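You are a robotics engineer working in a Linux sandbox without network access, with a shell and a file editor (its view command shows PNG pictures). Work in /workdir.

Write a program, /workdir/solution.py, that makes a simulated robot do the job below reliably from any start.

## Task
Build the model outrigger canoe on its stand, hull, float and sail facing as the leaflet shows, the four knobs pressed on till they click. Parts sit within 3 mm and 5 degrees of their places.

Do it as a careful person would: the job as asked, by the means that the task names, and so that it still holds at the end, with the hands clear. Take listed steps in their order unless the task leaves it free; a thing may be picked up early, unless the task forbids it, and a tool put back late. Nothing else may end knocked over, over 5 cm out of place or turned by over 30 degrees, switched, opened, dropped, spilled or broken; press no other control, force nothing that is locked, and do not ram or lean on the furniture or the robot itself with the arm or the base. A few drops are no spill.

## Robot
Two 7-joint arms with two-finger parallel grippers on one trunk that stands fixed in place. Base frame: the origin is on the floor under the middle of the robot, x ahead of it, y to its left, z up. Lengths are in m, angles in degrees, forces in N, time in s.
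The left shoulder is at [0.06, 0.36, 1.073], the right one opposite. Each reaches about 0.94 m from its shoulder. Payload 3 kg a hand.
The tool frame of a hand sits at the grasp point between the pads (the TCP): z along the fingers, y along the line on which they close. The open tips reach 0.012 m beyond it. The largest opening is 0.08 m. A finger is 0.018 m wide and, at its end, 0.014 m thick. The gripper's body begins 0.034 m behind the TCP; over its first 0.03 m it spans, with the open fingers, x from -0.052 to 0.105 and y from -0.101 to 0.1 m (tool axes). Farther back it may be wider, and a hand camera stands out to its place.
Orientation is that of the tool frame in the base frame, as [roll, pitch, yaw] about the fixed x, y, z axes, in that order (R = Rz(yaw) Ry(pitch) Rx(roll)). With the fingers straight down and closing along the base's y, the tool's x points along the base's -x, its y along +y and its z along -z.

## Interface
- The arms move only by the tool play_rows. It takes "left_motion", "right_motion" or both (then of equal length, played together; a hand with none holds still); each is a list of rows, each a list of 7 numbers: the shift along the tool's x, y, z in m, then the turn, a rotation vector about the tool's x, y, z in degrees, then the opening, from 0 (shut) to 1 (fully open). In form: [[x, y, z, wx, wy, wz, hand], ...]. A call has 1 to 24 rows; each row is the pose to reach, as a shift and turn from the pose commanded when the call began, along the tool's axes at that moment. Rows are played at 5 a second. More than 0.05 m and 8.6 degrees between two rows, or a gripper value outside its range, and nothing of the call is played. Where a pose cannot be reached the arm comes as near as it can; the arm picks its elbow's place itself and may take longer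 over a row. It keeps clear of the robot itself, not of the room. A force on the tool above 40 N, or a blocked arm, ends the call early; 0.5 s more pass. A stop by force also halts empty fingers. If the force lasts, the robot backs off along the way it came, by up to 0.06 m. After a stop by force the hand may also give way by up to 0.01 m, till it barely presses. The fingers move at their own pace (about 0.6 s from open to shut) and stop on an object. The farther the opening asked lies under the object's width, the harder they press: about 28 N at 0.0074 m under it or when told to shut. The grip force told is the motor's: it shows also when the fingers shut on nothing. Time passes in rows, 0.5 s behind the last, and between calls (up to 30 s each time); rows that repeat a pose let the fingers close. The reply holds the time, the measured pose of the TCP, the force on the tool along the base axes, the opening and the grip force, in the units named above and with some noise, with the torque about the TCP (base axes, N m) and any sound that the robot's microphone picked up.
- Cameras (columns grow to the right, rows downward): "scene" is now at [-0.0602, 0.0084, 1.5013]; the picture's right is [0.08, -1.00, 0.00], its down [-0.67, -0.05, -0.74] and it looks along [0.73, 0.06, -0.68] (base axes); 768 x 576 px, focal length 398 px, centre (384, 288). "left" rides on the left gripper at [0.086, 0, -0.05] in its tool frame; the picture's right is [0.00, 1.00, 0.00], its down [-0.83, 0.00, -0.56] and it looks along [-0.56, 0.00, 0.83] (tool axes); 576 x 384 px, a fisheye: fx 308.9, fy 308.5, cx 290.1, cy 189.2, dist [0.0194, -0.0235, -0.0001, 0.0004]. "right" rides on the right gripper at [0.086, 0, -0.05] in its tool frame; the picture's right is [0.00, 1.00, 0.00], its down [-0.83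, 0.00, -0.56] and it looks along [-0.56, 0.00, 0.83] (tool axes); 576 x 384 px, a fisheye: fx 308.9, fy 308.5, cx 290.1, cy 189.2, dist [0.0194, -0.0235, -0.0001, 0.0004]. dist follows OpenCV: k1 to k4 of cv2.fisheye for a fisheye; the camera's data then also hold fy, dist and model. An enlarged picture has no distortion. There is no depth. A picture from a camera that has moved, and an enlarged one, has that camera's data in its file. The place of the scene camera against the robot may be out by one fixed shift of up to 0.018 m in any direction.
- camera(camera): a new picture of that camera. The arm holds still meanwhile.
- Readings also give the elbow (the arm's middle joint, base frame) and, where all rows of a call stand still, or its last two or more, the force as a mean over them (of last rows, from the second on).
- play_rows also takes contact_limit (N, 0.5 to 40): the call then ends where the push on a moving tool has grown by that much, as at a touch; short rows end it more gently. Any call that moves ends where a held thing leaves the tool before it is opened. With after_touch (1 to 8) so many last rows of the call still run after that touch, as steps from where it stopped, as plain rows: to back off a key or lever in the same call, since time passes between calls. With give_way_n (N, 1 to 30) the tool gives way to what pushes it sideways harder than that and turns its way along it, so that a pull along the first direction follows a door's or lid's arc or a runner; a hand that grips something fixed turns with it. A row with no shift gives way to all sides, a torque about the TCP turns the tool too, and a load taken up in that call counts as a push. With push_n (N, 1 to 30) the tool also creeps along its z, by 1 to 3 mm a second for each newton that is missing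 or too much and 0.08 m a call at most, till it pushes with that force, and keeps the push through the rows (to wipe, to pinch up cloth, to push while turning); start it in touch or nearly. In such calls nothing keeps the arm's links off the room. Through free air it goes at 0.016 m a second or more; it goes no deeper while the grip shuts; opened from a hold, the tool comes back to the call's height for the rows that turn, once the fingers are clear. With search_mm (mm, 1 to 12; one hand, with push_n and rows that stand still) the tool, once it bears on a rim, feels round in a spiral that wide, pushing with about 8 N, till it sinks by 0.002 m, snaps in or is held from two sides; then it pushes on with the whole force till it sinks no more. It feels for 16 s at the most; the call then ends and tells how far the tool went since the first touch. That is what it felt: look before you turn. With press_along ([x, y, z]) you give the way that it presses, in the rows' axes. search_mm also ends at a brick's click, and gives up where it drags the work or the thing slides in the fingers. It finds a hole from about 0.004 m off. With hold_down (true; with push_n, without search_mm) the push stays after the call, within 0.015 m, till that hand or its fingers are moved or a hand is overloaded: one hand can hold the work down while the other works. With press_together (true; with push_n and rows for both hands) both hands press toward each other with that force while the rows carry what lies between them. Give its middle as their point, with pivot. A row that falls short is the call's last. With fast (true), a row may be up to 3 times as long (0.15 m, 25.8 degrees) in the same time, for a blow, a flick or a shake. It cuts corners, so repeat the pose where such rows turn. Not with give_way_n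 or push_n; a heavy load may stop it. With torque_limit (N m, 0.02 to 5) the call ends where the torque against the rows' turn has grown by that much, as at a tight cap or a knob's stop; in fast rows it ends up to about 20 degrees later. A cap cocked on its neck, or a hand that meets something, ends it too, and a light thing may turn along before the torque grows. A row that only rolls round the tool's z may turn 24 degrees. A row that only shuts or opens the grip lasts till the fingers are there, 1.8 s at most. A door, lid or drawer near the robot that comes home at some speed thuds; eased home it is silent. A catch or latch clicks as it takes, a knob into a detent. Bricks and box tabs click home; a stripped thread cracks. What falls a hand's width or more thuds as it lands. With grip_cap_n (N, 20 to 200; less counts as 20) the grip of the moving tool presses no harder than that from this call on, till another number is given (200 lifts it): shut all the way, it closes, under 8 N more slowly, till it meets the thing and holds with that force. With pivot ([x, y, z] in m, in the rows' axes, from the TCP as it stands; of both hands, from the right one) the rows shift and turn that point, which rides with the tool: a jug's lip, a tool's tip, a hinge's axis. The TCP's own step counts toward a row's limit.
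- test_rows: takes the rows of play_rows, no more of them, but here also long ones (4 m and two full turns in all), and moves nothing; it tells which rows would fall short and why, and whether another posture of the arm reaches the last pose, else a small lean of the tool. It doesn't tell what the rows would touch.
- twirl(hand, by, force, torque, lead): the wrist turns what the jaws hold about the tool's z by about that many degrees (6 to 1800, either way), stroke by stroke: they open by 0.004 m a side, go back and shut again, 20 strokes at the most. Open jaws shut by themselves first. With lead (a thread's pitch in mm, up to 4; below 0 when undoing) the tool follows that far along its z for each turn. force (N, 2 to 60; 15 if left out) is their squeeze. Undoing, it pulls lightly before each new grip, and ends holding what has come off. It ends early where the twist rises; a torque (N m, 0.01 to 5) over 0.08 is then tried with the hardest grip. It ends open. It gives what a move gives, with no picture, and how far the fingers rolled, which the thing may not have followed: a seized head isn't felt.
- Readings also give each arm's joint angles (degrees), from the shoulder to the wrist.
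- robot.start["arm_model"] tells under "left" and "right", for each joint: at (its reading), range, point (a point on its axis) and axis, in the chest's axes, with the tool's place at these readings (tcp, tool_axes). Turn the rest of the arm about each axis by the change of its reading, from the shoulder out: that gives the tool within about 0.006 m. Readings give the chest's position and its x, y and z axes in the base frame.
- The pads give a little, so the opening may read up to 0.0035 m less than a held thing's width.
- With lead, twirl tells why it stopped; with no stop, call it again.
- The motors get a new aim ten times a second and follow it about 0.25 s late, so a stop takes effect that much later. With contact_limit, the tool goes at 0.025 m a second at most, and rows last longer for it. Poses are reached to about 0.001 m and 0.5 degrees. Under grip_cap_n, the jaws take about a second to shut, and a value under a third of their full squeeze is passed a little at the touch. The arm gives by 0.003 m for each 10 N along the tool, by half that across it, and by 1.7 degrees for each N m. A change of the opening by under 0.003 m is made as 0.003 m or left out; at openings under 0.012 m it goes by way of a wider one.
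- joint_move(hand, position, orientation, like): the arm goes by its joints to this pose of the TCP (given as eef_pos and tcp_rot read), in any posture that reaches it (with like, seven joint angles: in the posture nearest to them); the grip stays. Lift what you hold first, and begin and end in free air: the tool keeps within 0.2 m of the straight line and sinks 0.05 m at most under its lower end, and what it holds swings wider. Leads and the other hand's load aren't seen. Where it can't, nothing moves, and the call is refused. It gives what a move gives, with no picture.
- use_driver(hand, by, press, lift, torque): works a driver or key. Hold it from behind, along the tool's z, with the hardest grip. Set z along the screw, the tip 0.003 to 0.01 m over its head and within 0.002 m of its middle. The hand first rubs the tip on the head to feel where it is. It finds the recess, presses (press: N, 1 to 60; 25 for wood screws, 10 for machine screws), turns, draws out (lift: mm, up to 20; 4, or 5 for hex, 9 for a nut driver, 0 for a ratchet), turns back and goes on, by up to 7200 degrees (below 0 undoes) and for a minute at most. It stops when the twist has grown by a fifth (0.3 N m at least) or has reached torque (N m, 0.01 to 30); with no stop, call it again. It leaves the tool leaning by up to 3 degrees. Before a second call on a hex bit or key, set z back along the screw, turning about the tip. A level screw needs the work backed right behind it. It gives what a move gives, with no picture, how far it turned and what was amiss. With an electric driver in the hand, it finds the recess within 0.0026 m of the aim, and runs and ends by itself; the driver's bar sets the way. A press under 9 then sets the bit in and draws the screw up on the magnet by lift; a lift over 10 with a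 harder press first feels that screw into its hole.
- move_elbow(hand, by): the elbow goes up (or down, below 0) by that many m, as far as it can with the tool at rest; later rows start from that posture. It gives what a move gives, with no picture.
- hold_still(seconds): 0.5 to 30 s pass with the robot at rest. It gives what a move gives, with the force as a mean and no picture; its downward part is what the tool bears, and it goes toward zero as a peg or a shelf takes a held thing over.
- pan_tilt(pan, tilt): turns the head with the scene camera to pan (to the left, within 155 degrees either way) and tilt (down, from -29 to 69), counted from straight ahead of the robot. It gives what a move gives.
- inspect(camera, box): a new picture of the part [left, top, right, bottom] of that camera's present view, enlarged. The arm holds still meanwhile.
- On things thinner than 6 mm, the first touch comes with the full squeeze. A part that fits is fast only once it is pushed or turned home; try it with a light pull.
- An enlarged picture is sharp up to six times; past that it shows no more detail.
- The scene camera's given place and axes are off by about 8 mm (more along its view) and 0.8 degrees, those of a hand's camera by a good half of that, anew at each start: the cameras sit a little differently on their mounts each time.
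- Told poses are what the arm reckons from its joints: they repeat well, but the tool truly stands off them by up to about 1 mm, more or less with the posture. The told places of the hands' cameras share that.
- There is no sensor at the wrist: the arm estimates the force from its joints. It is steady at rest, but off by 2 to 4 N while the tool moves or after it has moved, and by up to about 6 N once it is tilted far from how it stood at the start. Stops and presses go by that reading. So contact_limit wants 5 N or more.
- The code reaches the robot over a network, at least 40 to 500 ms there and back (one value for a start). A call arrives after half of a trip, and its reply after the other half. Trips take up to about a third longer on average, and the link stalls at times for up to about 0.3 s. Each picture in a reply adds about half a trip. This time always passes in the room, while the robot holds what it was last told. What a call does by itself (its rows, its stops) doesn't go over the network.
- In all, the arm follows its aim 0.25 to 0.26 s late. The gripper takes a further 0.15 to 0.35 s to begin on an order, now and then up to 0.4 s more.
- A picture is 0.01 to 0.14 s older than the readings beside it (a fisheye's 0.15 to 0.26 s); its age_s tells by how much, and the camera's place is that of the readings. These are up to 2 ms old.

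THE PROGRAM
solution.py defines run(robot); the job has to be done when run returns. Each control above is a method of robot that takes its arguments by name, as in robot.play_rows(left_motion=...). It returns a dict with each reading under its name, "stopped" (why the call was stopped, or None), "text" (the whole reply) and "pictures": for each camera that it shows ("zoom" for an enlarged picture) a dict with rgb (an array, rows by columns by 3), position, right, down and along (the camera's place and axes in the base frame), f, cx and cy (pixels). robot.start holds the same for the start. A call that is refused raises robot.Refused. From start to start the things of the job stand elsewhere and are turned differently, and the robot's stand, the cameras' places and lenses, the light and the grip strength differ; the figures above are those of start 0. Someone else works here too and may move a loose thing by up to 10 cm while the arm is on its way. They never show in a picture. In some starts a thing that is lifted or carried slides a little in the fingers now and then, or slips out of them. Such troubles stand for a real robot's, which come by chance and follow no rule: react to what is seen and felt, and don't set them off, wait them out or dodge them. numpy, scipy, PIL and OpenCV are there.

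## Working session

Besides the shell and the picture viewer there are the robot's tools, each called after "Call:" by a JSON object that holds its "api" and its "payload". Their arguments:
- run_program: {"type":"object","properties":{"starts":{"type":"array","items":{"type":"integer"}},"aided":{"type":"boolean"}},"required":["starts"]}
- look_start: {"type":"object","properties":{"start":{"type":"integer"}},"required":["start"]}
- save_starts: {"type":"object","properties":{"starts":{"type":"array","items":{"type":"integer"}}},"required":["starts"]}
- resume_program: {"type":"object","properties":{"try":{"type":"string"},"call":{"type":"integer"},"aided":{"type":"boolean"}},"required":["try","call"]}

Start 0 reads:
time_s: 0.0
left_eef_pos: [0.667, 0.145, 1.0435]
left_tcp_rot: [-180.0, 0.0, 180.0]
left_ft_force: [0.0, 0.0, 0.0]
left_torque: [0.0, 0.0, 0.0]
left_grip_width: 0.0801
left_grip_force: 0.0
left_joint angles: [13.3, 18.0, 7.0, 98.6, -2.4, 63.5, 21.0]
left_elbow: [0.229, 0.3099, 1.348]
right_eef_pos: [0.4867, -0.3117, 1.0527]
right_tcp_rot: [180.0, 0.0, -180.0]
right_ft_force: [0.0, 0.0, 0.0]
right_torque: [0.0, 0.0, 0.0]
right_grip_width: 0.0801
right_grip_force: 0.0
right_joint angles: [1.7, -19.3, 4.6, 142.0, 1.8, 57.3, 5.0]
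right_elbow: [0.033, -0.354, 1.398]
chest position: [0.0001, -0.0, 1.0729]
chest axes: [[1.0, 0.0, 0.0], [0.0, 1.0, 0.0], [0.0, 0.0, 1.0]]
head pan, tilt: [4.6, 42.6]
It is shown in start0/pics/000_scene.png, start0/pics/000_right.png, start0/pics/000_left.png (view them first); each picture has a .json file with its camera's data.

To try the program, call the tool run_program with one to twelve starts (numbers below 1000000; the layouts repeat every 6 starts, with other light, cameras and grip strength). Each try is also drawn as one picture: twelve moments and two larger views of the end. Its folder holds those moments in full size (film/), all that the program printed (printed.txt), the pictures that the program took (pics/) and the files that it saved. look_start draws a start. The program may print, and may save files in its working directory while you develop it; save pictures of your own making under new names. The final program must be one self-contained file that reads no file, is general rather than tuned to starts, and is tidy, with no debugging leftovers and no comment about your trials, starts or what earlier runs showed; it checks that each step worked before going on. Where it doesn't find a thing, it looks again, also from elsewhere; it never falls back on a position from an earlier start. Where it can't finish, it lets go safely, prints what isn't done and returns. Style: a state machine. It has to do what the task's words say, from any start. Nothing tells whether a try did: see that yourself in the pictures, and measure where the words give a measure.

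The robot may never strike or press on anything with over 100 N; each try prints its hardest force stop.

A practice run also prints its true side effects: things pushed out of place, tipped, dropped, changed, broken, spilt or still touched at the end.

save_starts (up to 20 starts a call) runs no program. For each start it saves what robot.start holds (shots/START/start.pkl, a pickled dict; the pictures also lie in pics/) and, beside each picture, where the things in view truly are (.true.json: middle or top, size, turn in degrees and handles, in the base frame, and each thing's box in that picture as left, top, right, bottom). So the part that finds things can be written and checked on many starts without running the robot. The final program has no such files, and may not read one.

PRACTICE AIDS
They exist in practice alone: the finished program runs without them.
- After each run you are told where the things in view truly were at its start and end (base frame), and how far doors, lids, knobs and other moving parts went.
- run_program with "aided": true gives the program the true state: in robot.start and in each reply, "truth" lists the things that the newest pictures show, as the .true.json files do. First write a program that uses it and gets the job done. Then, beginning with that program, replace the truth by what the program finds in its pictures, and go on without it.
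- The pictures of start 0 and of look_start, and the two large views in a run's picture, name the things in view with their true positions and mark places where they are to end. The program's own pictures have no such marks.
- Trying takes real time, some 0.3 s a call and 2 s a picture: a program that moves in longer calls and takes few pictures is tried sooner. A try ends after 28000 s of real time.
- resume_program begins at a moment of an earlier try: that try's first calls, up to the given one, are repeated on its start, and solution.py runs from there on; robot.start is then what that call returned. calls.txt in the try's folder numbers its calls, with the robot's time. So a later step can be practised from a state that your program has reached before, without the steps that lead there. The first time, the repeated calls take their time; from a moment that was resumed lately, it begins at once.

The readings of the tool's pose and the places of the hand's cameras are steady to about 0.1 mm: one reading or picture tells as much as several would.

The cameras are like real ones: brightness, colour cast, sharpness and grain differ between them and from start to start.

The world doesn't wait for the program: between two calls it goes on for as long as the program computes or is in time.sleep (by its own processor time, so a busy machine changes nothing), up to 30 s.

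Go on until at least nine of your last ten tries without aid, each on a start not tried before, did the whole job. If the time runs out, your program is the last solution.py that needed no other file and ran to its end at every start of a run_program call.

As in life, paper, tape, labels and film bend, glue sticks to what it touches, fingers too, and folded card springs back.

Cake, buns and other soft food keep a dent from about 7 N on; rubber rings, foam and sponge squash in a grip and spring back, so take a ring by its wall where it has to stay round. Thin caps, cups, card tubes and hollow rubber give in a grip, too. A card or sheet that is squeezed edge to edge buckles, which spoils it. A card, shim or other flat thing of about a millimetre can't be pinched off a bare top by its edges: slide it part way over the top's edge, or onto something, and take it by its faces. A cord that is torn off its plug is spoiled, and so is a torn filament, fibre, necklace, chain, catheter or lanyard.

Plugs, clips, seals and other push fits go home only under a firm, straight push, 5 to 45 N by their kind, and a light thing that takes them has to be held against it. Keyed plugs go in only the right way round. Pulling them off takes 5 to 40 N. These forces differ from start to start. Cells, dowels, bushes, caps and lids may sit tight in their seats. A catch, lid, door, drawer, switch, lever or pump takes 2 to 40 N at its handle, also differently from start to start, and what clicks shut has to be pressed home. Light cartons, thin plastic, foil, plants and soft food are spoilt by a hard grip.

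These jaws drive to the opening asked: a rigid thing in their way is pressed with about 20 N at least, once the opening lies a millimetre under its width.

```bash
cd /workdir; ls -laR . | head -50; for f in start0/pics/*.json; do echo $f; cat $f; echo; done; nproc; free -g; python3 -c "import cv2, scipy, numpy; print(cv2.__version__, scipy.__version__, numpy.__version__)"; python3 --version; pip list 2>/dev/null
```

```text
.:
total 16
drwxr-xr-x  4 agent agent 4096 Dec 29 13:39 .
drwxr-xr-x 22 root  root  4096 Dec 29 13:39 ..
drwxr-xr-x  2 agent agent 4096 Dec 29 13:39 pics
drwxr-xr-x  3 agent agent 4096 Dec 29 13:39 start0

./pics:
total 8
drwxr-xr-x 2 agent agent 4096 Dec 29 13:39 .
drwxr-xr-x 4 agent agent 4096 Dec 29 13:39 ..

./start0:
total 12
drwxr-xr-x 3 agent agent 4096 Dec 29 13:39 .
drwxr-xr-x 4 agent agent 4096 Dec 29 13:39 ..
drwxr-xr-x 2 agent agent 4096 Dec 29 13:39 pics

./start0/pics:
total 1288
drwxr-xr-x 2 agent agent   4096 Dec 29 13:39 .
drwxr-xr-x 3 agent agent   4096 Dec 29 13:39 ..
-rw-r--r-- 1 agent agent    273 Jan  1  1970 000_left.json
-rw-r--r-- 1 agent agent 338698 Jan  1  1970 000_left.png
-rw-r--r-- 1 agent agent    274 Jan  1  1970 000_right.json
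-rw-r--r-- 1 agent agent 261335 Jan  1  1970 000_right.png
-rw-r--r-- 1 agent agent    199 Jan  1  1970 000_scene.json
-rw-r--r-- 1 agent agent 693533 Jan  1  1970 000_scene.png
start0/pics/000_left.json
{"position": [0.5812, 0.1464, 1.0941], "right": [0.001, 1.0, -0.0005], "down": [0.8272, -0.0006, 0.5619], "along": [0.5619, -0.0009, -0.8272], "f": 308.9, "cx": 290.1, "cy": 189.2, "fy": 308.5, "dist": [0.0194, -0.0235, -0.0001, 0.0004], "model": "fisheye", "age_s": 0.226}
start0/pics/000_right.json
{"position": [0.4012, -0.3125, 1.1039], "right": [0.0002, 1.0, -0.0004], "down": [0.8275, 0.0001, 0.5614], "along": [0.5614, -0.0004, -0.8275], "f": 308.9, "cx": 290.1, "cy": 189.2, "fy": 308.5, "dist": [0.0194, -0.0235, -0.0001, 0.0004], "model": "fisheye", "age_s": 0.194}
start0/pics/000_scene.json
{"position": [-0.0602, 0.0084, 1.5013], "right": [0.0802, -0.9968, 0.0], "down": [-0.6743, -0.0542, -0.7365], "along": [0.7341, 0.0591, -0.6765], "f": 398.2, "cx": 384.0, "cy": 288.0, "age_s": 0.043}
2
               total        used        free      shared  buff/cache   available
Mem:               3           0           3           0           0           3
Swap:              0           0           0
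4.12.0 1.16.1 2.3.5
Python 3.13.15
```

View /workdir/start0/pics/000_scene.png

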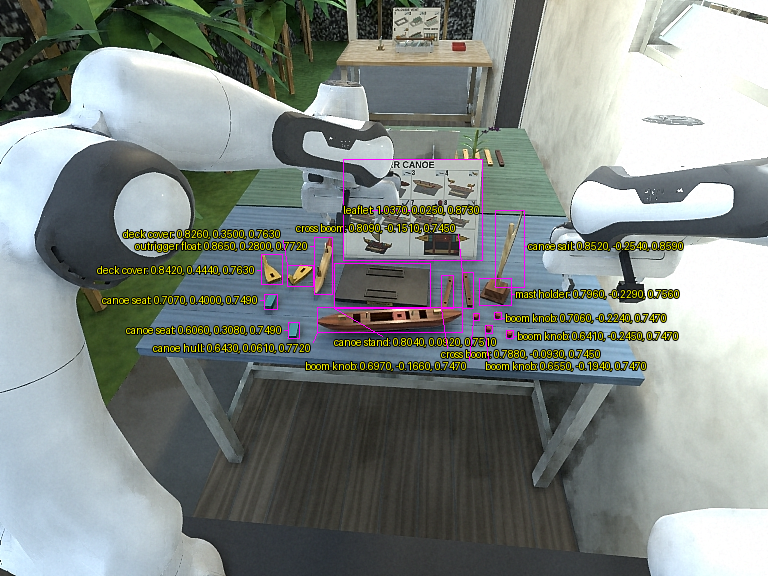

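View /workdir/start0/pics/000_right.png

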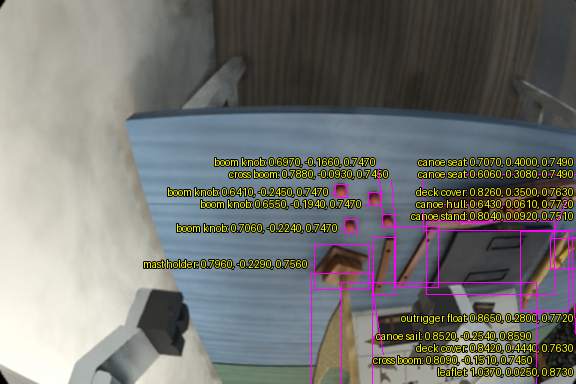

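View /workdir/start0/pics/000_left.png

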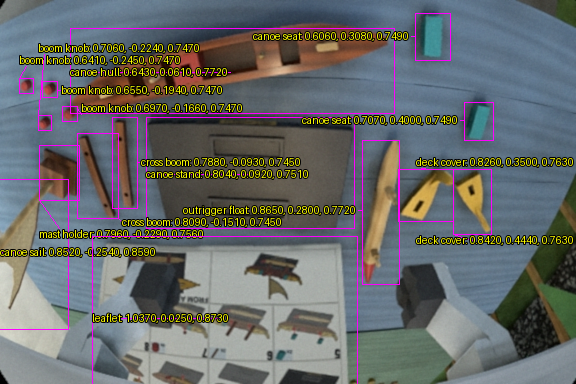

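Call:
{"api": "save_starts", "payload": {"starts": [0,1,2,3,4,5,6,7,8,9,10,11]}}

```text
shots/0: start.pkl, pics/000_scene.true.json, pics/000_right.true.json, pics/000_left.true.json
shots/1: start.pkl, pics/000_scene.true.json, pics/000_right.true.json, pics/000_left.true.json
shots/2: start.pkl, pics/000_scene.true.json, pics/000_right.true.json, pics/000_left.true.json
shots/3: start.pkl, pics/000_scene.true.json, pics/000_right.true.json, pics/000_left.true.json
shots/4: start.pkl, pics/000_scene.true.json, pics/000_right.true.json, pics/000_left.true.json
shots/5: start.pkl, pics/000_scene.true.json, pics/000_right.true.json, pics/000_left.true.json
shots/6: start.pkl, pics/000_scene.true.json, pics/000_right.true.json, pics/000_left.true.json
shots/7: start.pkl, pics/000_scene.true.json, pics/000_right.true.json, pics/000_left.true.json
shots/8: start.pkl, pics/000_scene.true.json, pics/000_right.true.json, pics/000_left.true.json
shots/9: start.pkl, pics/000_scene.true.json, pics/000_right.true.json, pics/000_left.true.json
shots/10: start.pkl, pics/000_scene.true.json, pics/000_right.true.json, pics/000_left.true.json
shots/11: start.pkl, pics/000_scene.true.json, pics/000_right.true.json, pics/000_left.true.json
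```

Call:
{"api": "look_start", "payload": {"start": 1}}

```text
time_s: 0.0
left_eef_pos: [0.5137, 0.101, 1.0561]
left_tcp_rot: [180.0, 0.0, -180.0]
left_ft_force: [0.0, 0.0, 0.0]
left_torque: [0.0, 0.0, 0.0]
left_grip_width: 0.0801
left_grip_force: 0.1
left_joint angles: [24.9, -3.4, 4.8, 124.9, 0.3, 58.5, 29.5]
left_elbow: [0.115, 0.327, 1.393]
right_eef_pos: [0.5591, -0.3207, 1.0977]
right_tcp_rot: [-180.0, 0.0, 180.0]
right_ft_force: [0.0, 0.0, 0.0]
right_torque: [0.0, 0.0, 0.0]
right_grip_width: 0.0801
right_grip_force: 0.0
right_joint angles: [0.7, -9.2, 3.6, 125.0, 0.7, 64.2, 4.0]
right_elbow: [0.0911, -0.3541, 1.3981]
chest position: [0.0, 0.0001, 1.0729]
chest axes: [[1.0, 0.0, 0.0], [0.0, 1.0, 0.0], [0.0, 0.0, 1.0]]
head pan, tilt: [6.8, 43.9]
pictures: runs/002_start1/pics/000_scene.png, runs/002_start1/pics/000_right.png, runs/002_start1/pics/000_left.png
```

```bash
cd /workdir; cat shots/0/pics/000_scene.true.json; echo; python3 -c "
import pickle
d=pickle.load(open('shots/0/start.pkl','rb'))
for k,v in d.items():
    if k=='pictures':
        for c,p in v.items(): print(c,{a:(b if a!='rgb' else b.shape) for a,b in p.items()})
    else: print(k,':',v)
"; ls -R runs shots/0
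```

```text
{"time_s": 0.0, "things": [{"name": "canoe stand", "centre": [0.804, 0.092, 0.751], "size": [0.26, 0.16, 0.023], "yaw": -93.0, "tilt": 0, "foot_top_z": [0.74, 0.763], "box": [334, 263, 430, 308]}, {"name": "canoe hull", "centre": [0.643, 0.061, 0.772], "size": [0.37, 0.048, 0.064], "yaw": -81.0, "tilt": 0, "foot_top_z": [0.74, 0.804], "box": [317, 307, 462, 332]}, {"name": "outrigger float", "centre": [0.865, 0.28, 0.772], "size": [0.25, 0.024, 0.064], "yaw": 0.0, "tilt": 0, "foot_top_z": [0.74, 0.804], "box": [314, 237, 332, 294]}, {"name": "canoe sail", "centre": [0.852, -0.254, 0.859], "size": [0.129, 0.012, 0.225], "yaw": 155.0, "tilt": 2, "foot_top_z": [0.745, 0.973], "box": [495, 210, 524, 287]}, {"name": "deck cover", "centre": [0.826, 0.35, 0.763], "size": [0.096, 0.042, 0.047], "yaw": 163.0, "tilt": 0, "foot_top_z": [0.74, 0.787], "box": [287, 265, 313, 286]}, {"name": "canoe seat", "centre": [0.606, 0.308, 0.749], "size": [0.022, 0.048, 0.019], "yaw": -85.0, "tilt": 0, "foot_top_z": [0.74, 0.759], "box": [288, 322, 299, 338]}, {"name": "cross boom", "centre": [0.788, -0.093, 0.745], "size": [0.145, 0.014, 0.01], "yaw": -10.0, "tilt": 0, "foot_top_z": [0.74, 0.75], "box": [441, 275, 453, 308]}, {"name": "deck cover", "centre": [0.842, 0.444, 0.763], "size": [0.096, 0.042, 0.047], "yaw": 35.0, "tilt": 0, "foot_top_z": [0.74, 0.787], "box": [261, 254, 282, 284]}, {"name": "canoe seat", "centre": [0.707, 0.4, 0.749], "size": [0.022, 0.048, 0.019], "yaw": -92.0, "tilt": 0, "foot_top_z": [0.74, 0.759], "box": [264, 294, 277, 309]}, {"name": "cross boom", "centre": [0.809, -0.151, 0.745], "size": [0.145, 0.014, 0.01], "yaw": 2.0, "tilt": 0, "foot_top_z": [0.74, 0.75], "box": [462, 272, 473, 308]}, {"name": "boom knob", "centre": [0.655, -0.194, 0.747], "size":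 [0.016, 0.016, 0.015], "yaw": 160.0, "tilt": 0, "foot_top_z": [0.74, 0.755], "box": [485, 325, 492, 333]}, {"name": "boom knob", "centre": [0.641, -0.245, 0.747], "size": [0.016, 0.016, 0.015], "yaw": 145.0, "tilt": 0, "foot_top_z": [0.74, 0.755], "box": [506, 330, 513, 338]}, {"name": "boom knob", "centre": [0.697, -0.166, 0.747], "size": [0.016, 0.016, 0.015], "yaw": 165.0, "tilt": 0, "foot_top_z": [0.74, 0.755], "box": [473, 313, 479, 320]}, {"name": "boom knob", "centre": [0.706, -0.224, 0.747], "size": [0.016, 0.016, 0.015], "yaw": 162.0, "tilt": 0, "foot_top_z": [0.74, 0.755], "box": [494, 312, 501, 319]}, {"name": "mast holder", "centre": [0.796, -0.229, 0.756], "size": [0.07, 0.07, 0.033], "yaw": 155.0, "tilt": 0, "foot_top_z": [0.74, 0.773], "box": [479, 278, 511, 305]}, {"name": "leaflet", "centre": [1.037, 0.025, 0.873], "size": [0.42, 0.193, 0.265], "yaw": -88.0, "tilt": 0, "foot_top_z": [0.74, 1.005], "box": [343, 159, 482, 260]}]}
stopped : None
text : time_s: 0.0
left_eef_pos: [0.667, 0.145, 1.0435]
left_tcp_rot: [-180.0, 0.0, 180.0]
left_ft_force: [0.0, 0.0, 0.0]
left_torque: [0.0, 0.0, 0.0]
left_grip_width: 0.0801
left_grip_force: 0.0
left_joint angles: [13.3, 18.0, 7.0, 98.6, -2.4, 63.5, 21.0]
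left_elbow: [0.229, 0.3099, 1.348]
right_eef_pos: [0.4867, -0.3117, 1.0527]
right_tcp_rot: [180.0, 0.0, -180.0]
right_ft_force: [0.0, 0.0, 0.0]
right_torque: [0.0, 0.0, 0.0]
right_grip_width: 0.0801
right_grip_force: 0.0
right_joint angles: [1.7, -19.3, 4.6, 142.0, 1.8, 57.3, 5.0]
right_elbow: [0.033, -0.354, 1.398]
chest position: [0.0001, -0.0, 1.0729]
chest axes: [[1.0, 0.0, 0.0], [0.0, 1.0, 0.0], [0.0, 0.0, 1.0]]
head pan, tilt: [4.6, 42.6]
time_s : 0.0
left_eef_pos : [0.667, 0.145, 1.0435]
left_tcp_rot : [-180.0, 0.0, 180.0]
left_ft_force : [0.0, 0.0, 0.0]
left_torque : [0.0, 0.0, 0.0]
left_grip_width : 0.0801
left_grip_force : 0.0
left_joint angles : [13.3, 18.0, 7.0, 98.6, -2.4, 63.5, 21.0]
left_elbow : [0.229, 0.3099, 1.348]
right_eef_pos : [0.4867, -0.3117, 1.0527]
right_tcp_rot : [180.0, 0.0, -180.0]
right_ft_force : [0.0, 0.0, 0.0]
right_torque : [0.0, 0.0, 0.0]
right_grip_width : 0.0801
right_grip_force : 0.0
right_joint angles : [1.7, -19.3, 4.6, 142.0, 1.8, 57.3, 5.0]
right_elbow : [0.033, -0.354, 1.398]
chest position : [0.0001, -0.0, 1.0729]
chest axes : [[1.0, 0.0, 0.0], [0.0, 1.0, 0.0], [0.0, 0.0, 1.0]]
head pan, tilt : [4.6, 42.6]
scene {'position': array([-0.0602,  0.0084,  1.5013]), 'right': array([ 0.0802, -0.9968,  0.    ]), 'down': array([-0.6743, -0.0542, -0.7365]), 'along': array([ 0.7341,  0.0591, -0.6765]), 'f': 398.2, 'cx': 384.0, 'cy': 288.0, 'age_s': 0.043, 'rgb': (576, 768, 3)}
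right {'position': array([ 0.4012, -0.3125,  1.1039]), 'right': array([ 2.e-04,  1.e+00, -4.e-04]), 'down': array([8.275e-01, 1.000e-04, 5.614e-01]), 'along': array([ 5.614e-01, -4.000e-04, -8.275e-01]), 'f': 308.9, 'cx': 290.1, 'cy': 189.2, 'fy': 308.5, 'dist': array([ 0.0194, -0.0235, -0.0001,  0.0004]), 'model': 'fisheye', 'age_s': 0.194, 'rgb': (384, 576, 3)}
left {'position': array([0.5812, 0.1464, 1.0941]), 'right': array([ 1.e-03,  1.e+00, -5.e-04]), 'down': array([ 8.272e-01, -6.000e-04,  5.619e-01]), 'along': array([ 0.5619, -0.0009, -0.8272]), 'f': 308.9, 'cx': 290.1, 'cy': 189.2, 'fy': 308.5, 'dist': array([ 0.0194, -0.0235, -0.0001,  0.0004]), 'model': 'fisheye', 'age_s': 0.226, 'rgb': (384, 576, 3)}
arm_model : {'left': {'at': [13.28, 18.05, 7.02, 98.59, -2.42, 63.52, 21.04], 'range': [[-164.0, 164.0], [-99.0, 99.0], [-164.0, 164.0], [6.0, 174.0], [-164.0, 164.0], [-33.0, 179.0], [-209.0, 119.0]], 'point': [[0.06, 0.36, 0.0], [0.06, 0.36, 0.0], [0.1553, 0.3375, 0.3005], [0.2287, 0.3098, 0.2751], [0.5851, 0.1765, 0.1775], [0.5851, 0.1765, 0.1775], [0.6672, 0.1449, 0.0705]], 'axis': [[0.0, 0.0, -1.0], [0.2297, 0.9733, 0.0], [-0.3015, 0.0712, -0.9508], [0.3411, 0.9393, -0.0379], [-0.8353, 0.3213, 0.4461], [0.359, 0.9333, -0.0001], [0.0003, 0.0, 1.0]], 'slides': [False, False, False, False, False, False, False], 'tcp': [0.6671, 0.1449, -0.0295], 'tool_axes': [[-1.0, -0.0001, 0.0003], [-0.0001, 1.0, 0.0], [-0.0003, 0.0, -1.0]]}, 'right': {'at': [1.66, -19.28, 4.59, 142.0, 1.83, 57.27, 4.95], 'range': [[-164.0, 164.0], [-99.0, 99.0], [-164.0, 164.0], [6.0, 174.0], [-164.0, 164.0], [-33.0, 179.0], [-209.0, 119.0]], 'point': [[0.06, -0.36, 0.0], [0.06, -0.36, 0.0], [-0.0443, -0.363, 0.2983], [0.0331, -0.3542, 0.3254], [0.399, -0.3195, 0.1869], [0.399, -0.3195, 0.1869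], [0.4866, -0.3118, 0.0799]], 'axis': [[0.0, 0.0, 1.0], [-0.0289, 0.9996, 0.0], [-0.33, -0.0096, 0.9439], [-0.1043, 0.9942, -0.0264], [0.8377, 0.0735, -0.5412], [-0.0872, 0.9962, 0.0004], [-0.0006, 0.0003, -1.0]], 'slides': [False, False, False, False, False, False, False], 'tcp': [0.4866, -0.3117, -0.0201], 'tool_axes': [[-1.0, -0.0008, 0.0006], [-0.0008, 1.0, 0.0003], [-0.0006, 0.0003, -1.0]]}}
runs:
002_start1

runs/002_start1:
pics

runs/002_start1/pics:
000_left.json
000_left.png
000_right.json
000_right.png
000_scene.json
000_scene.png

shots/0:
pics
start.pkl

shots/0/pics:
000_left.json
000_left.png
000_left.true.json
000_right.json
000_right.png
000_right.true.json
000_scene.json
000_scene.png
000_scene.true.json
```

View /workdir/runs/002_start1/pics/000_scene.png

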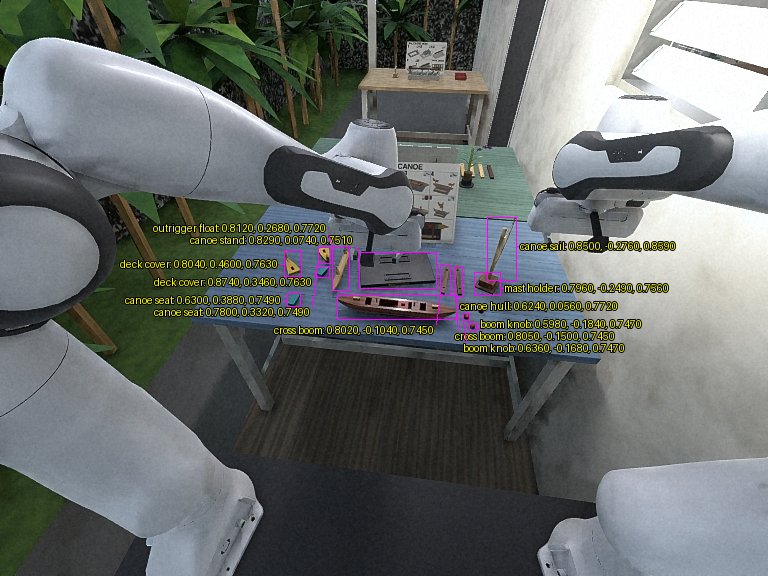

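```bash
cd /workdir; python3 -c "
import json,pickle
for s in range(12):
    things={}
    print('START',s)
    seen=[]
    for c in ['scene','left','right']:
        for t in json.load(open(f'shots/{s}/pics/000_{c}.true.json'))['things']:
            key=(t['name'],tuple(t['centre']))
            if key not in seen:
                seen.append(key); things[key]=t
    d=pickle.load(open(f'shots/{s}/start.pkl','rb'))
    print(d['left_eef_pos'],d['right_eef_pos'],d['chest position'],d['head pan, tilt'],d['pictures']['scene']['f'],d['pictures']['left']['f'],d['pictures']['left']['dist'])
    for k in sorted(things):
        t=things[k]; print('  ',t['name'],t['centre'],t['size'],t['yaw'],t['tilt'], [ (a,b) for a,b in t.items() if a not in ('name','centre','size','yaw','tilt','box','foot_top_z')])
"
```

```text
START 0
[0.667, 0.145, 1.0435] [0.4867, -0.3117, 1.0527] [0.0001, -0.0, 1.0729] [4.6, 42.6] 398.2 308.9 [ 0.0194 -0.0235 -0.0001  0.0004]
   boom knob [0.641, -0.245, 0.747] [0.016, 0.016, 0.015] 145.0 0 []
   boom knob [0.655, -0.194, 0.747] [0.016, 0.016, 0.015] 160.0 0 []
   boom knob [0.697, -0.166, 0.747] [0.016, 0.016, 0.015] 165.0 0 []
   boom knob [0.706, -0.224, 0.747] [0.016, 0.016, 0.015] 162.0 0 []
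   canoe hull [0.643, 0.061, 0.772] [0.37, 0.048, 0.064] -81.0 0 []
   canoe sail [0.852, -0.254, 0.859] [0.129, 0.012, 0.225] 155.0 2 []
   canoe seat [0.606, 0.308, 0.749] [0.022, 0.048, 0.019] -85.0 0 []
   canoe seat [0.707, 0.4, 0.749] [0.022, 0.048, 0.019] -92.0 0 []
   canoe stand [0.804, 0.092, 0.751] [0.26, 0.16, 0.023] -93.0 0 []
   cross boom [0.788, -0.093, 0.745] [0.145, 0.014, 0.01] -10.0 0 []
   cross boom [0.809, -0.151, 0.745] [0.145, 0.014, 0.01] 2.0 0 []
   deck cover [0.826, 0.35, 0.763] [0.096, 0.042, 0.047] 163.0 0 []
   deck cover [0.842, 0.444, 0.763] [0.096, 0.042, 0.047] 35.0 0 []
   leaflet [1.037, 0.025, 0.873] [0.42, 0.193, 0.265] -88.0 0 []
   mast holder [0.796, -0.229, 0.756] [0.07, 0.07, 0.033] 155.0 0 []
   outrigger float [0.865, 0.28, 0.772] [0.25, 0.024, 0.064] 0.0 0 []
START 1
[0.5137, 0.101, 1.0561] [0.5591, -0.3207, 1.0977] [0.0, 0.0001, 1.0729] [6.8, 43.9] 322.8 308.9 [ 0.0194 -0.0235 -0.0001  0.0004]
   boom knob [0.598, -0.184, 0.747] [0.016, 0.016, 0.015] 168.0 0 []
   boom knob [0.636, -0.168, 0.747] [0.016, 0.016, 0.015] 179.0 0 []
   boom knob [0.667, -0.217, 0.747] [0.016, 0.016, 0.015] 169.0 0 []
   boom knob [0.681, -0.155, 0.747] [0.016, 0.016, 0.015] 169.0 0 []
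   canoe hull [0.624, 0.056, 0.772] [0.37, 0.048, 0.064] -91.0 0 []
   canoe sail [0.85, -0.276, 0.859] [0.129, 0.012, 0.225] 153.0 2 []
   canoe seat [0.63, 0.388, 0.749] [0.022, 0.048, 0.019] -99.0 0 []
   canoe seat [0.78, 0.332, 0.749] [0.022, 0.048, 0.019] -109.0 0 []
   canoe stand [0.829, 0.074, 0.751] [0.26, 0.16, 0.023] -77.0 0 []
   cross boom [0.802, -0.104, 0.745] [0.145, 0.014, 0.01] -8.0 0 []
   cross boom [0.805, -0.15, 0.745] [0.145, 0.014, 0.01] 2.0 0 []
   deck cover [0.804, 0.46, 0.763] [0.096, 0.042, 0.047] 37.0 0 []
   deck cover [0.874, 0.346, 0.763] [0.096, 0.042, 0.047] -153.0 0 []
   mast holder [0.796, -0.249, 0.756] [0.07, 0.07, 0.033] 153.0 0 []
   outrigger float [0.812, 0.268, 0.772] [0.25, 0.024, 0.064] -1.0 0 []
START 2
[0.5989, 0.1459, 1.0311] [0.498, -0.3179, 1.1185] [0.0, -0.0001, 1.0729] [2.3, 40.7] 373.9 308.9 [ 0.0194 -0.0235 -0.0001  0.0004]
   boom knob [0.613, -0.061, 0.747] [0.016, 0.016, 0.015] -162.0 0 []
   boom knob [0.623, -0.209, 0.747] [0.016, 0.016, 0.015] -152.0 0 []
   boom knob [0.672, -0.231, 0.747] [0.016, 0.016, 0.015] 158.0 0 []
   boom knob [0.708, -0.278, 0.747] [0.016, 0.016, 0.015] -169.0 0 []
   canoe hull [0.673, 0.027, 0.772] [0.37, 0.048, 0.064] -91.0 0 []
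   canoe sail [0.861, -0.255, 0.859] [0.129, 0.012, 0.225] 171.0 2 []
   canoe seat [0.649, 0.298, 0.749] [0.022, 0.048, 0.019] -108.0 0 []
   canoe seat [0.66, 0.367, 0.749] [0.022, 0.048, 0.019] -65.0 0 []
   canoe stand [0.812, 0.076, 0.751] [0.26, 0.16, 0.023] -86.0 0 []
   cross boom [0.805, -0.115, 0.745] [0.145, 0.014, 0.01] -2.0 0 []
   cross boom [0.828, -0.168, 0.745] [0.145, 0.014, 0.01] 6.0 0 []
   deck cover [0.785, 0.361, 0.763] [0.096, 0.042, 0.047] 176.0 0 []
   deck cover [0.894, 0.451, 0.763] [0.096, 0.042, 0.047] 29.0 0 []
   outrigger float [0.95, 0.273, 0.772] [0.25, 0.024, 0.064] 5.0 0 []
START 3
[0.5097, 0.1775, 1.0339] [0.5084, -0.2264, 1.0524] [0.0001, -0.0, 1.073] [2.5, 35.2] 378.6 308.9 [ 0.0194 -0.0235 -0.0001  0.0004]
   boom knob [0.579, -0.171, 0.747] [0.016, 0.016, 0.015] -155.0 0 []
   boom knob [0.675, -0.149, 0.747] [0.016, 0.016, 0.015] 158.0 0 []
   boom knob [0.722, -0.078, 0.747] [0.016, 0.016, 0.015] -142.0 0 []
   boom knob [0.742, -0.294, 0.747] [0.016, 0.016, 0.015] -170.0 0 []
   canoe hull [0.662, 0.077, 0.772] [0.37, 0.048, 0.064] -91.0 0 []
   canoe sail [0.89, -0.255, 0.859] [0.129, 0.012, 0.225] 152.0 2 []
   canoe seat [0.615, 0.337, 0.749] [0.022, 0.048, 0.019] -80.0 0 []
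   canoe seat [0.825, 0.443, 0.749] [0.022, 0.048, 0.019] -130.0 0 []
   canoe stand [0.808, 0.098, 0.751] [0.26, 0.16, 0.023] -98.0 0 []
   cross boom [0.795, -0.152, 0.745] [0.145, 0.014, 0.01] 1.0 0 []
   cross boom [0.871, -0.083, 0.745] [0.145, 0.014, 0.01] 0.0 0 []
   deck cover [0.722, 0.469, 0.763] [0.096, 0.042, 0.047] 18.0 0 []
   deck cover [0.823, 0.354, 0.763] [0.096, 0.042, 0.047] -171.0 0 []
   mast holder [0.836, -0.227, 0.756] [0.07, 0.07, 0.033] 152.0 0 []
   outrigger float [0.843, 0.269, 0.772] [0.25, 0.024, 0.064] -2.0 0 []
START 4
[0.5441, 0.2391, 1.0452] [0.5292, -0.3367, 1.0813] [-0.0003, -0.0, 1.0729] [0.1, 41.2] 351.6 308.9 [ 0.0194 -0.0235 -0.0001  0.0004]
   boom knob [0.618, -0.224, 0.747] [0.016, 0.016, 0.015] -153.0 0 []
   boom knob [0.669, -0.166, 0.747] [0.016, 0.016, 0.015] 175.0 0 []
   boom knob [0.677, -0.199, 0.747] [0.016, 0.016, 0.015] -176.0 0 []
   boom knob [0.733, -0.107, 0.747] [0.016, 0.016, 0.015] -155.0 0 []
   canoe hull [0.635, 0.071, 0.772] [0.37, 0.048, 0.064] -97.0 0 []
   canoe sail [0.87, -0.212, 0.859] [0.129, 0.012, 0.225] -153.0 2 []
   canoe seat [0.707, 0.359, 0.749] [0.022, 0.048, 0.019] -120.0 0 []
   canoe seat [0.824, 0.335, 0.749] [0.022, 0.048, 0.019] -54.0 0 []
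   canoe stand [0.8, 0.099, 0.751] [0.26, 0.16, 0.023] -92.0 0 []
   cross boom [0.776, -0.07, 0.745] [0.145, 0.014, 0.01] 0.0 0 []
   cross boom [0.808, -0.151, 0.745] [0.145, 0.014, 0.01] 0.0 0 []
   deck cover [0.827, 0.451, 0.763] [0.096, 0.042, 0.047] -20.0 0 []
   deck cover [0.925, 0.349, 0.763] [0.096, 0.042, 0.047] 180.0 0 []
   mast holder [0.815, -0.24, 0.756] [0.07, 0.07, 0.033] -153.0 0 []
   outrigger float [0.833, 0.268, 0.772] [0.25, 0.024, 0.064] -4.0 0 []
START 5
[0.555, 0.1177, 1.0487] [0.5364, -0.2395, 1.0933] [0.0001, -0.0, 1.0731] [5.0, 43.2] 307.4 308.9 [ 0.0194 -0.0235 -0.0001  0.0004]
   boom knob [0.629, -0.207, 0.747] [0.016, 0.016, 0.015] 170.0 0 []
   boom knob [0.673, -0.229, 0.747] [0.016, 0.016, 0.015] 167.0 0 []
   boom knob [0.755, -0.181, 0.747] [0.016, 0.016, 0.015] -156.0 0 []
   boom knob [0.807, -0.208, 0.747] [0.016, 0.016, 0.015] -161.0 0 []
   canoe hull [0.654, 0.05, 0.772] [0.37, 0.048, 0.064] -95.0 0 []
   canoe sail [0.859, -0.279, 0.859] [0.129, 0.012, 0.225] -175.0 2 []
   canoe seat [0.631, 0.345, 0.749] [0.022, 0.048, 0.019] -79.0 0 []
   canoe seat [0.668, 0.4, 0.749] [0.022, 0.048, 0.019] -81.0 0 []
   canoe stand [0.806, 0.091, 0.751] [0.26, 0.16, 0.023] -96.0 0 []
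   cross boom [0.801, -0.088, 0.745] [0.145, 0.014, 0.01] 0.0 0 []
   cross boom [0.855, -0.143, 0.745] [0.145, 0.014, 0.01] 6.0 0 []
   deck cover [0.792, 0.344, 0.763] [0.096, 0.042, 0.047] 170.0 0 []
   deck cover [0.804, 0.452, 0.763] [0.096, 0.042, 0.047] 34.0 0 []
   mast holder [0.798, -0.285, 0.756] [0.07, 0.07, 0.033] -175.0 0 []
   outrigger float [0.806, 0.269, 0.772] [0.25, 0.024, 0.064] 2.0 0 []
START 6
[0.5426, 0.1742, 1.0864] [0.6176, -0.2907, 1.0513] [0.0001, -0.0001, 1.073] [3.3, 40.5] 303.1 308.9 [ 0.0194 -0.0235 -0.0001  0.0004]
   boom knob [0.641, -0.245, 0.747] [0.016, 0.016, 0.015] 145.0 0 []
   boom knob [0.655, -0.194, 0.747] [0.016, 0.016, 0.015] 160.0 0 []
   boom knob [0.697, -0.166, 0.747] [0.016, 0.016, 0.015] 165.0 0 []
   boom knob [0.706, -0.224, 0.747] [0.016, 0.016, 0.015] 162.0 0 []
   canoe hull [0.643, 0.061, 0.772] [0.37, 0.048, 0.064] -81.0 0 []
   canoe sail [0.852, -0.254, 0.859] [0.129, 0.012, 0.225] 155.0 2 []
   canoe seat [0.606, 0.308, 0.749] [0.022, 0.048, 0.019] -85.0 0 []
   canoe seat [0.707, 0.399, 0.749] [0.022, 0.048, 0.019] -92.0 0 []
   canoe stand [0.804, 0.091, 0.751] [0.26, 0.16, 0.023] -93.0 0 []
   cross boom [0.788, -0.094, 0.745] [0.145, 0.014, 0.01] -10.0 0 []
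   cross boom [0.809, -0.151, 0.745] [0.145, 0.014, 0.01] 2.0 0 []
   deck cover [0.826, 0.349, 0.763] [0.096, 0.042, 0.047] 163.0 0 []
   deck cover [0.842, 0.443, 0.763] [0.096, 0.042, 0.047] 35.0 0 []
   mast holder [0.796, -0.229, 0.756] [0.07, 0.07, 0.033] 155.0 0 []
   outrigger float [0.865, 0.279, 0.772] [0.25, 0.024, 0.064] 0.0 0 []
START 7
[0.5146, 0.1031, 1.0351] [0.5882, -0.3204, 1.1202] [-0.0001, -0.0001, 1.073] [6.3, 43.2] 322.3 308.9 [ 0.0194 -0.0235 -0.0001  0.0004]
   boom knob [0.598, -0.184, 0.747] [0.016, 0.016, 0.015] 168.0 0 []
   boom knob [0.636, -0.168, 0.747] [0.016, 0.016, 0.015] 179.0 0 []
   boom knob [0.667, -0.217, 0.747] [0.016, 0.016, 0.015] 169.0 0 []
   boom knob [0.681, -0.155, 0.747] [0.016, 0.016, 0.015] 169.0 0 []
   canoe hull [0.624, 0.056, 0.772] [0.37, 0.048, 0.064] -91.0 0 []
   canoe sail [0.85, -0.277, 0.859] [0.129, 0.012, 0.225] 153.0 2 []
   canoe seat [0.63, 0.388, 0.749] [0.022, 0.048, 0.019] -99.0 0 []
   canoe seat [0.78, 0.332, 0.749] [0.022, 0.048, 0.019] -109.0 0 []
   canoe stand [0.829, 0.074, 0.751] [0.26, 0.16, 0.023] -77.0 0 []
   cross boom [0.802, -0.105, 0.745] [0.145, 0.014, 0.01] -8.0 0 []
   cross boom [0.805, -0.15, 0.745] [0.145, 0.014, 0.01] 2.0 0 []
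   deck cover [0.804, 0.46, 0.763] [0.096, 0.042, 0.047] 37.0 0 []
   deck cover [0.874, 0.345, 0.763] [0.096, 0.042, 0.047] -153.0 0 []
   mast holder [0.796, -0.249, 0.756] [0.07, 0.07, 0.033] 153.0 0 []
   outrigger float [0.813, 0.268, 0.772] [0.25, 0.024, 0.064] -1.0 0 []
START 8
[0.5478, 0.1494, 1.1344] [0.4724, -0.2472, 1.0535] [0.0001, -0.0001, 1.0731] [6.0, 42.4] 301.0 308.9 [ 0.0194 -0.0235 -0.0001  0.0004]
   boom knob [0.613, -0.061, 0.747] [0.016, 0.016, 0.015] -162.0 0 []
   boom knob [0.622, -0.21, 0.747] [0.016, 0.016, 0.015] -152.0 0 []
   boom knob [0.672, -0.232, 0.747] [0.016, 0.016, 0.015] 158.0 0 []
   boom knob [0.708, -0.278, 0.747] [0.016, 0.016, 0.015] -169.0 0 []
   canoe hull [0.673, 0.027, 0.772] [0.37, 0.048, 0.064] -91.0 0 []
   canoe sail [0.861, -0.256, 0.859] [0.129, 0.012, 0.225] 171.0 2 []
   canoe seat [0.65, 0.298, 0.749] [0.022, 0.048, 0.019] -108.0 0 []
   canoe seat [0.66, 0.367, 0.749] [0.022, 0.048, 0.019] -65.0 0 []
   canoe stand [0.812, 0.076, 0.751] [0.26, 0.16, 0.023] -86.0 0 []
   cross boom [0.805, -0.115, 0.745] [0.145, 0.014, 0.01] -2.0 0 []
   cross boom [0.828, -0.168, 0.745] [0.145, 0.014, 0.01] 6.0 0 []
   deck cover [0.785, 0.361, 0.763] [0.096, 0.042, 0.047] 176.0 0 []
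   deck cover [0.894, 0.451, 0.763] [0.096, 0.042, 0.047] 29.0 0 []
   mast holder [0.8, -0.246, 0.756] [0.07, 0.07, 0.033] 171.0 0 []
   outrigger float [0.95, 0.273, 0.772] [0.25, 0.024, 0.064] 5.0 0 []
START 9
[0.6331, 0.2224, 1.0997] [0.5218, -0.3102, 1.0867] [0.0, 0.0003, 1.073] [8.7, 45.3] 308.7 308.9 [ 0.0194 -0.0235 -0.0001  0.0004]
   boom knob [0.579, -0.17, 0.747] [0.016, 0.016, 0.015] -155.0 0 []
   boom knob [0.675, -0.148, 0.747] [0.016, 0.016, 0.015] 158.0 0 []
   boom knob [0.722, -0.078, 0.747] [0.016, 0.016, 0.015] -142.0 0 []
   boom knob [0.742, -0.293, 0.747] [0.016, 0.016, 0.015] -170.0 0 []
   canoe hull [0.662, 0.077, 0.772] [0.37, 0.048, 0.064] -91.0 0 []
   canoe sail [0.89, -0.255, 0.859] [0.129, 0.012, 0.225] 152.0 2 []
   canoe seat [0.615, 0.337, 0.749] [0.022, 0.048, 0.019] -80.0 0 []
   canoe seat [0.825, 0.444, 0.749] [0.022, 0.048, 0.019] -130.0 0 []
   canoe stand [0.808, 0.098, 0.751] [0.26, 0.16, 0.023] -98.0 0 []
   cross boom [0.795, -0.151, 0.745] [0.145, 0.014, 0.01] 1.0 0 []
   cross boom [0.871, -0.082, 0.745] [0.145, 0.014, 0.01] 0.0 0 []
   deck cover [0.722, 0.469, 0.763] [0.096, 0.042, 0.047] 18.0 0 []
   deck cover [0.823, 0.354, 0.763] [0.096, 0.042, 0.047] -171.0 0 []
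   outrigger float [0.843, 0.27, 0.772] [0.25, 0.024, 0.064] -2.0 0 []
START 10
[0.5775, 0.1342, 1.0502] [0.5317, -0.3372, 1.0956] [-0.0, -0.0001, 1.0729] [-5.9, 48.7] 364.8 308.9 [ 0.0194 -0.0235 -0.0001  0.0004]
   boom knob [0.618, -0.224, 0.747] [0.016, 0.016, 0.015] -153.0 0 []
   boom knob [0.67, -0.166, 0.747] [0.016, 0.016, 0.015] 175.0 0 []
   boom knob [0.677, -0.199, 0.747] [0.016, 0.016, 0.015] -176.0 0 []
   boom knob [0.733, -0.107, 0.747] [0.016, 0.016, 0.015] -155.0 0 []
   canoe hull [0.635, 0.071, 0.772] [0.37, 0.048, 0.064] -97.0 0 []
   canoe sail [0.87, -0.212, 0.859] [0.129, 0.012, 0.225] -153.0 2 []
   canoe seat [0.706, 0.36, 0.749] [0.022, 0.048, 0.019] -120.0 0 []
   canoe seat [0.824, 0.335, 0.749] [0.022, 0.048, 0.019] -54.0 0 []
   canoe stand [0.8, 0.099, 0.751] [0.26, 0.16, 0.023] -91.0 0 []
   cross boom [0.776, -0.069, 0.745] [0.145, 0.014, 0.01] 0.0 0 []
   cross boom [0.808, -0.15, 0.745] [0.145, 0.014, 0.01] 0.0 0 []
   deck cover [0.827, 0.451, 0.763] [0.096, 0.042, 0.047] -20.0 0 []
   deck cover [0.925, 0.349, 0.763] [0.096, 0.042, 0.047] 180.0 0 []
   outrigger float [0.833, 0.268, 0.772] [0.25, 0.024, 0.064] -4.0 0 []
START 11
[0.6064, 0.1814, 1.0749] [0.5545, -0.3606, 1.1083] [0.0, -0.0001, 1.0729] [-7.6, 30.1] 297.0 308.9 [ 0.0194 -0.0235 -0.0001  0.0004]
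   boom knob [0.629, -0.207, 0.747] [0.016, 0.016, 0.015] 170.0 0 []
   boom knob [0.673, -0.229, 0.747] [0.016, 0.016, 0.015] 167.0 0 []
   boom knob [0.755, -0.181, 0.747] [0.016, 0.016, 0.015] -156.0 0 []
   boom knob [0.807, -0.208, 0.747] [0.016, 0.016, 0.015] -161.0 0 []
   canoe hull [0.654, 0.05, 0.772] [0.37, 0.048, 0.064] -95.0 0 []
   canoe sail [0.859, -0.279, 0.859] [0.129, 0.012, 0.225] -175.0 2 []
   canoe seat [0.631, 0.345, 0.749] [0.022, 0.048, 0.019] -79.0 0 []
   canoe seat [0.668, 0.4, 0.749] [0.022, 0.048, 0.019] -81.0 0 []
   canoe stand [0.806, 0.091, 0.751] [0.26, 0.16, 0.023] -95.0 0 []
   cross boom [0.801, -0.088, 0.745] [0.145, 0.014, 0.01] 0.0 0 []
   cross boom [0.855, -0.143, 0.745] [0.145, 0.014, 0.01] 6.0 0 []
   deck cover [0.791, 0.345, 0.763] [0.096, 0.042, 0.047] 170.0 0 []
   deck cover [0.804, 0.453, 0.763] [0.096, 0.042, 0.047] 34.0 0 []
   mast holder [0.798, -0.284, 0.756] [0.07, 0.07, 0.033] -175.0 0 []
   outrigger float [0.806, 0.269, 0.772] [0.25, 0.024, 0.064] 2.0 0 []
```

```bash
cd /workdir; python3 -c "
from PIL import Image
W=Image.new('RGB',(768*3//1,576*2))
import pickle
for i in range(6):
    d=pickle.load(open(f'shots/{i}/start.pkl','rb'))
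    im=Image.fromarray(d['pictures']['scene']['rgb']).crop((192,120,576,408)).resize((768,576),Image.LANCZOS)
    W.paste(im,((i%3)*768,(i//3)*576))
W.save('pics/all6.png')
"
```

```text
(no output)
```

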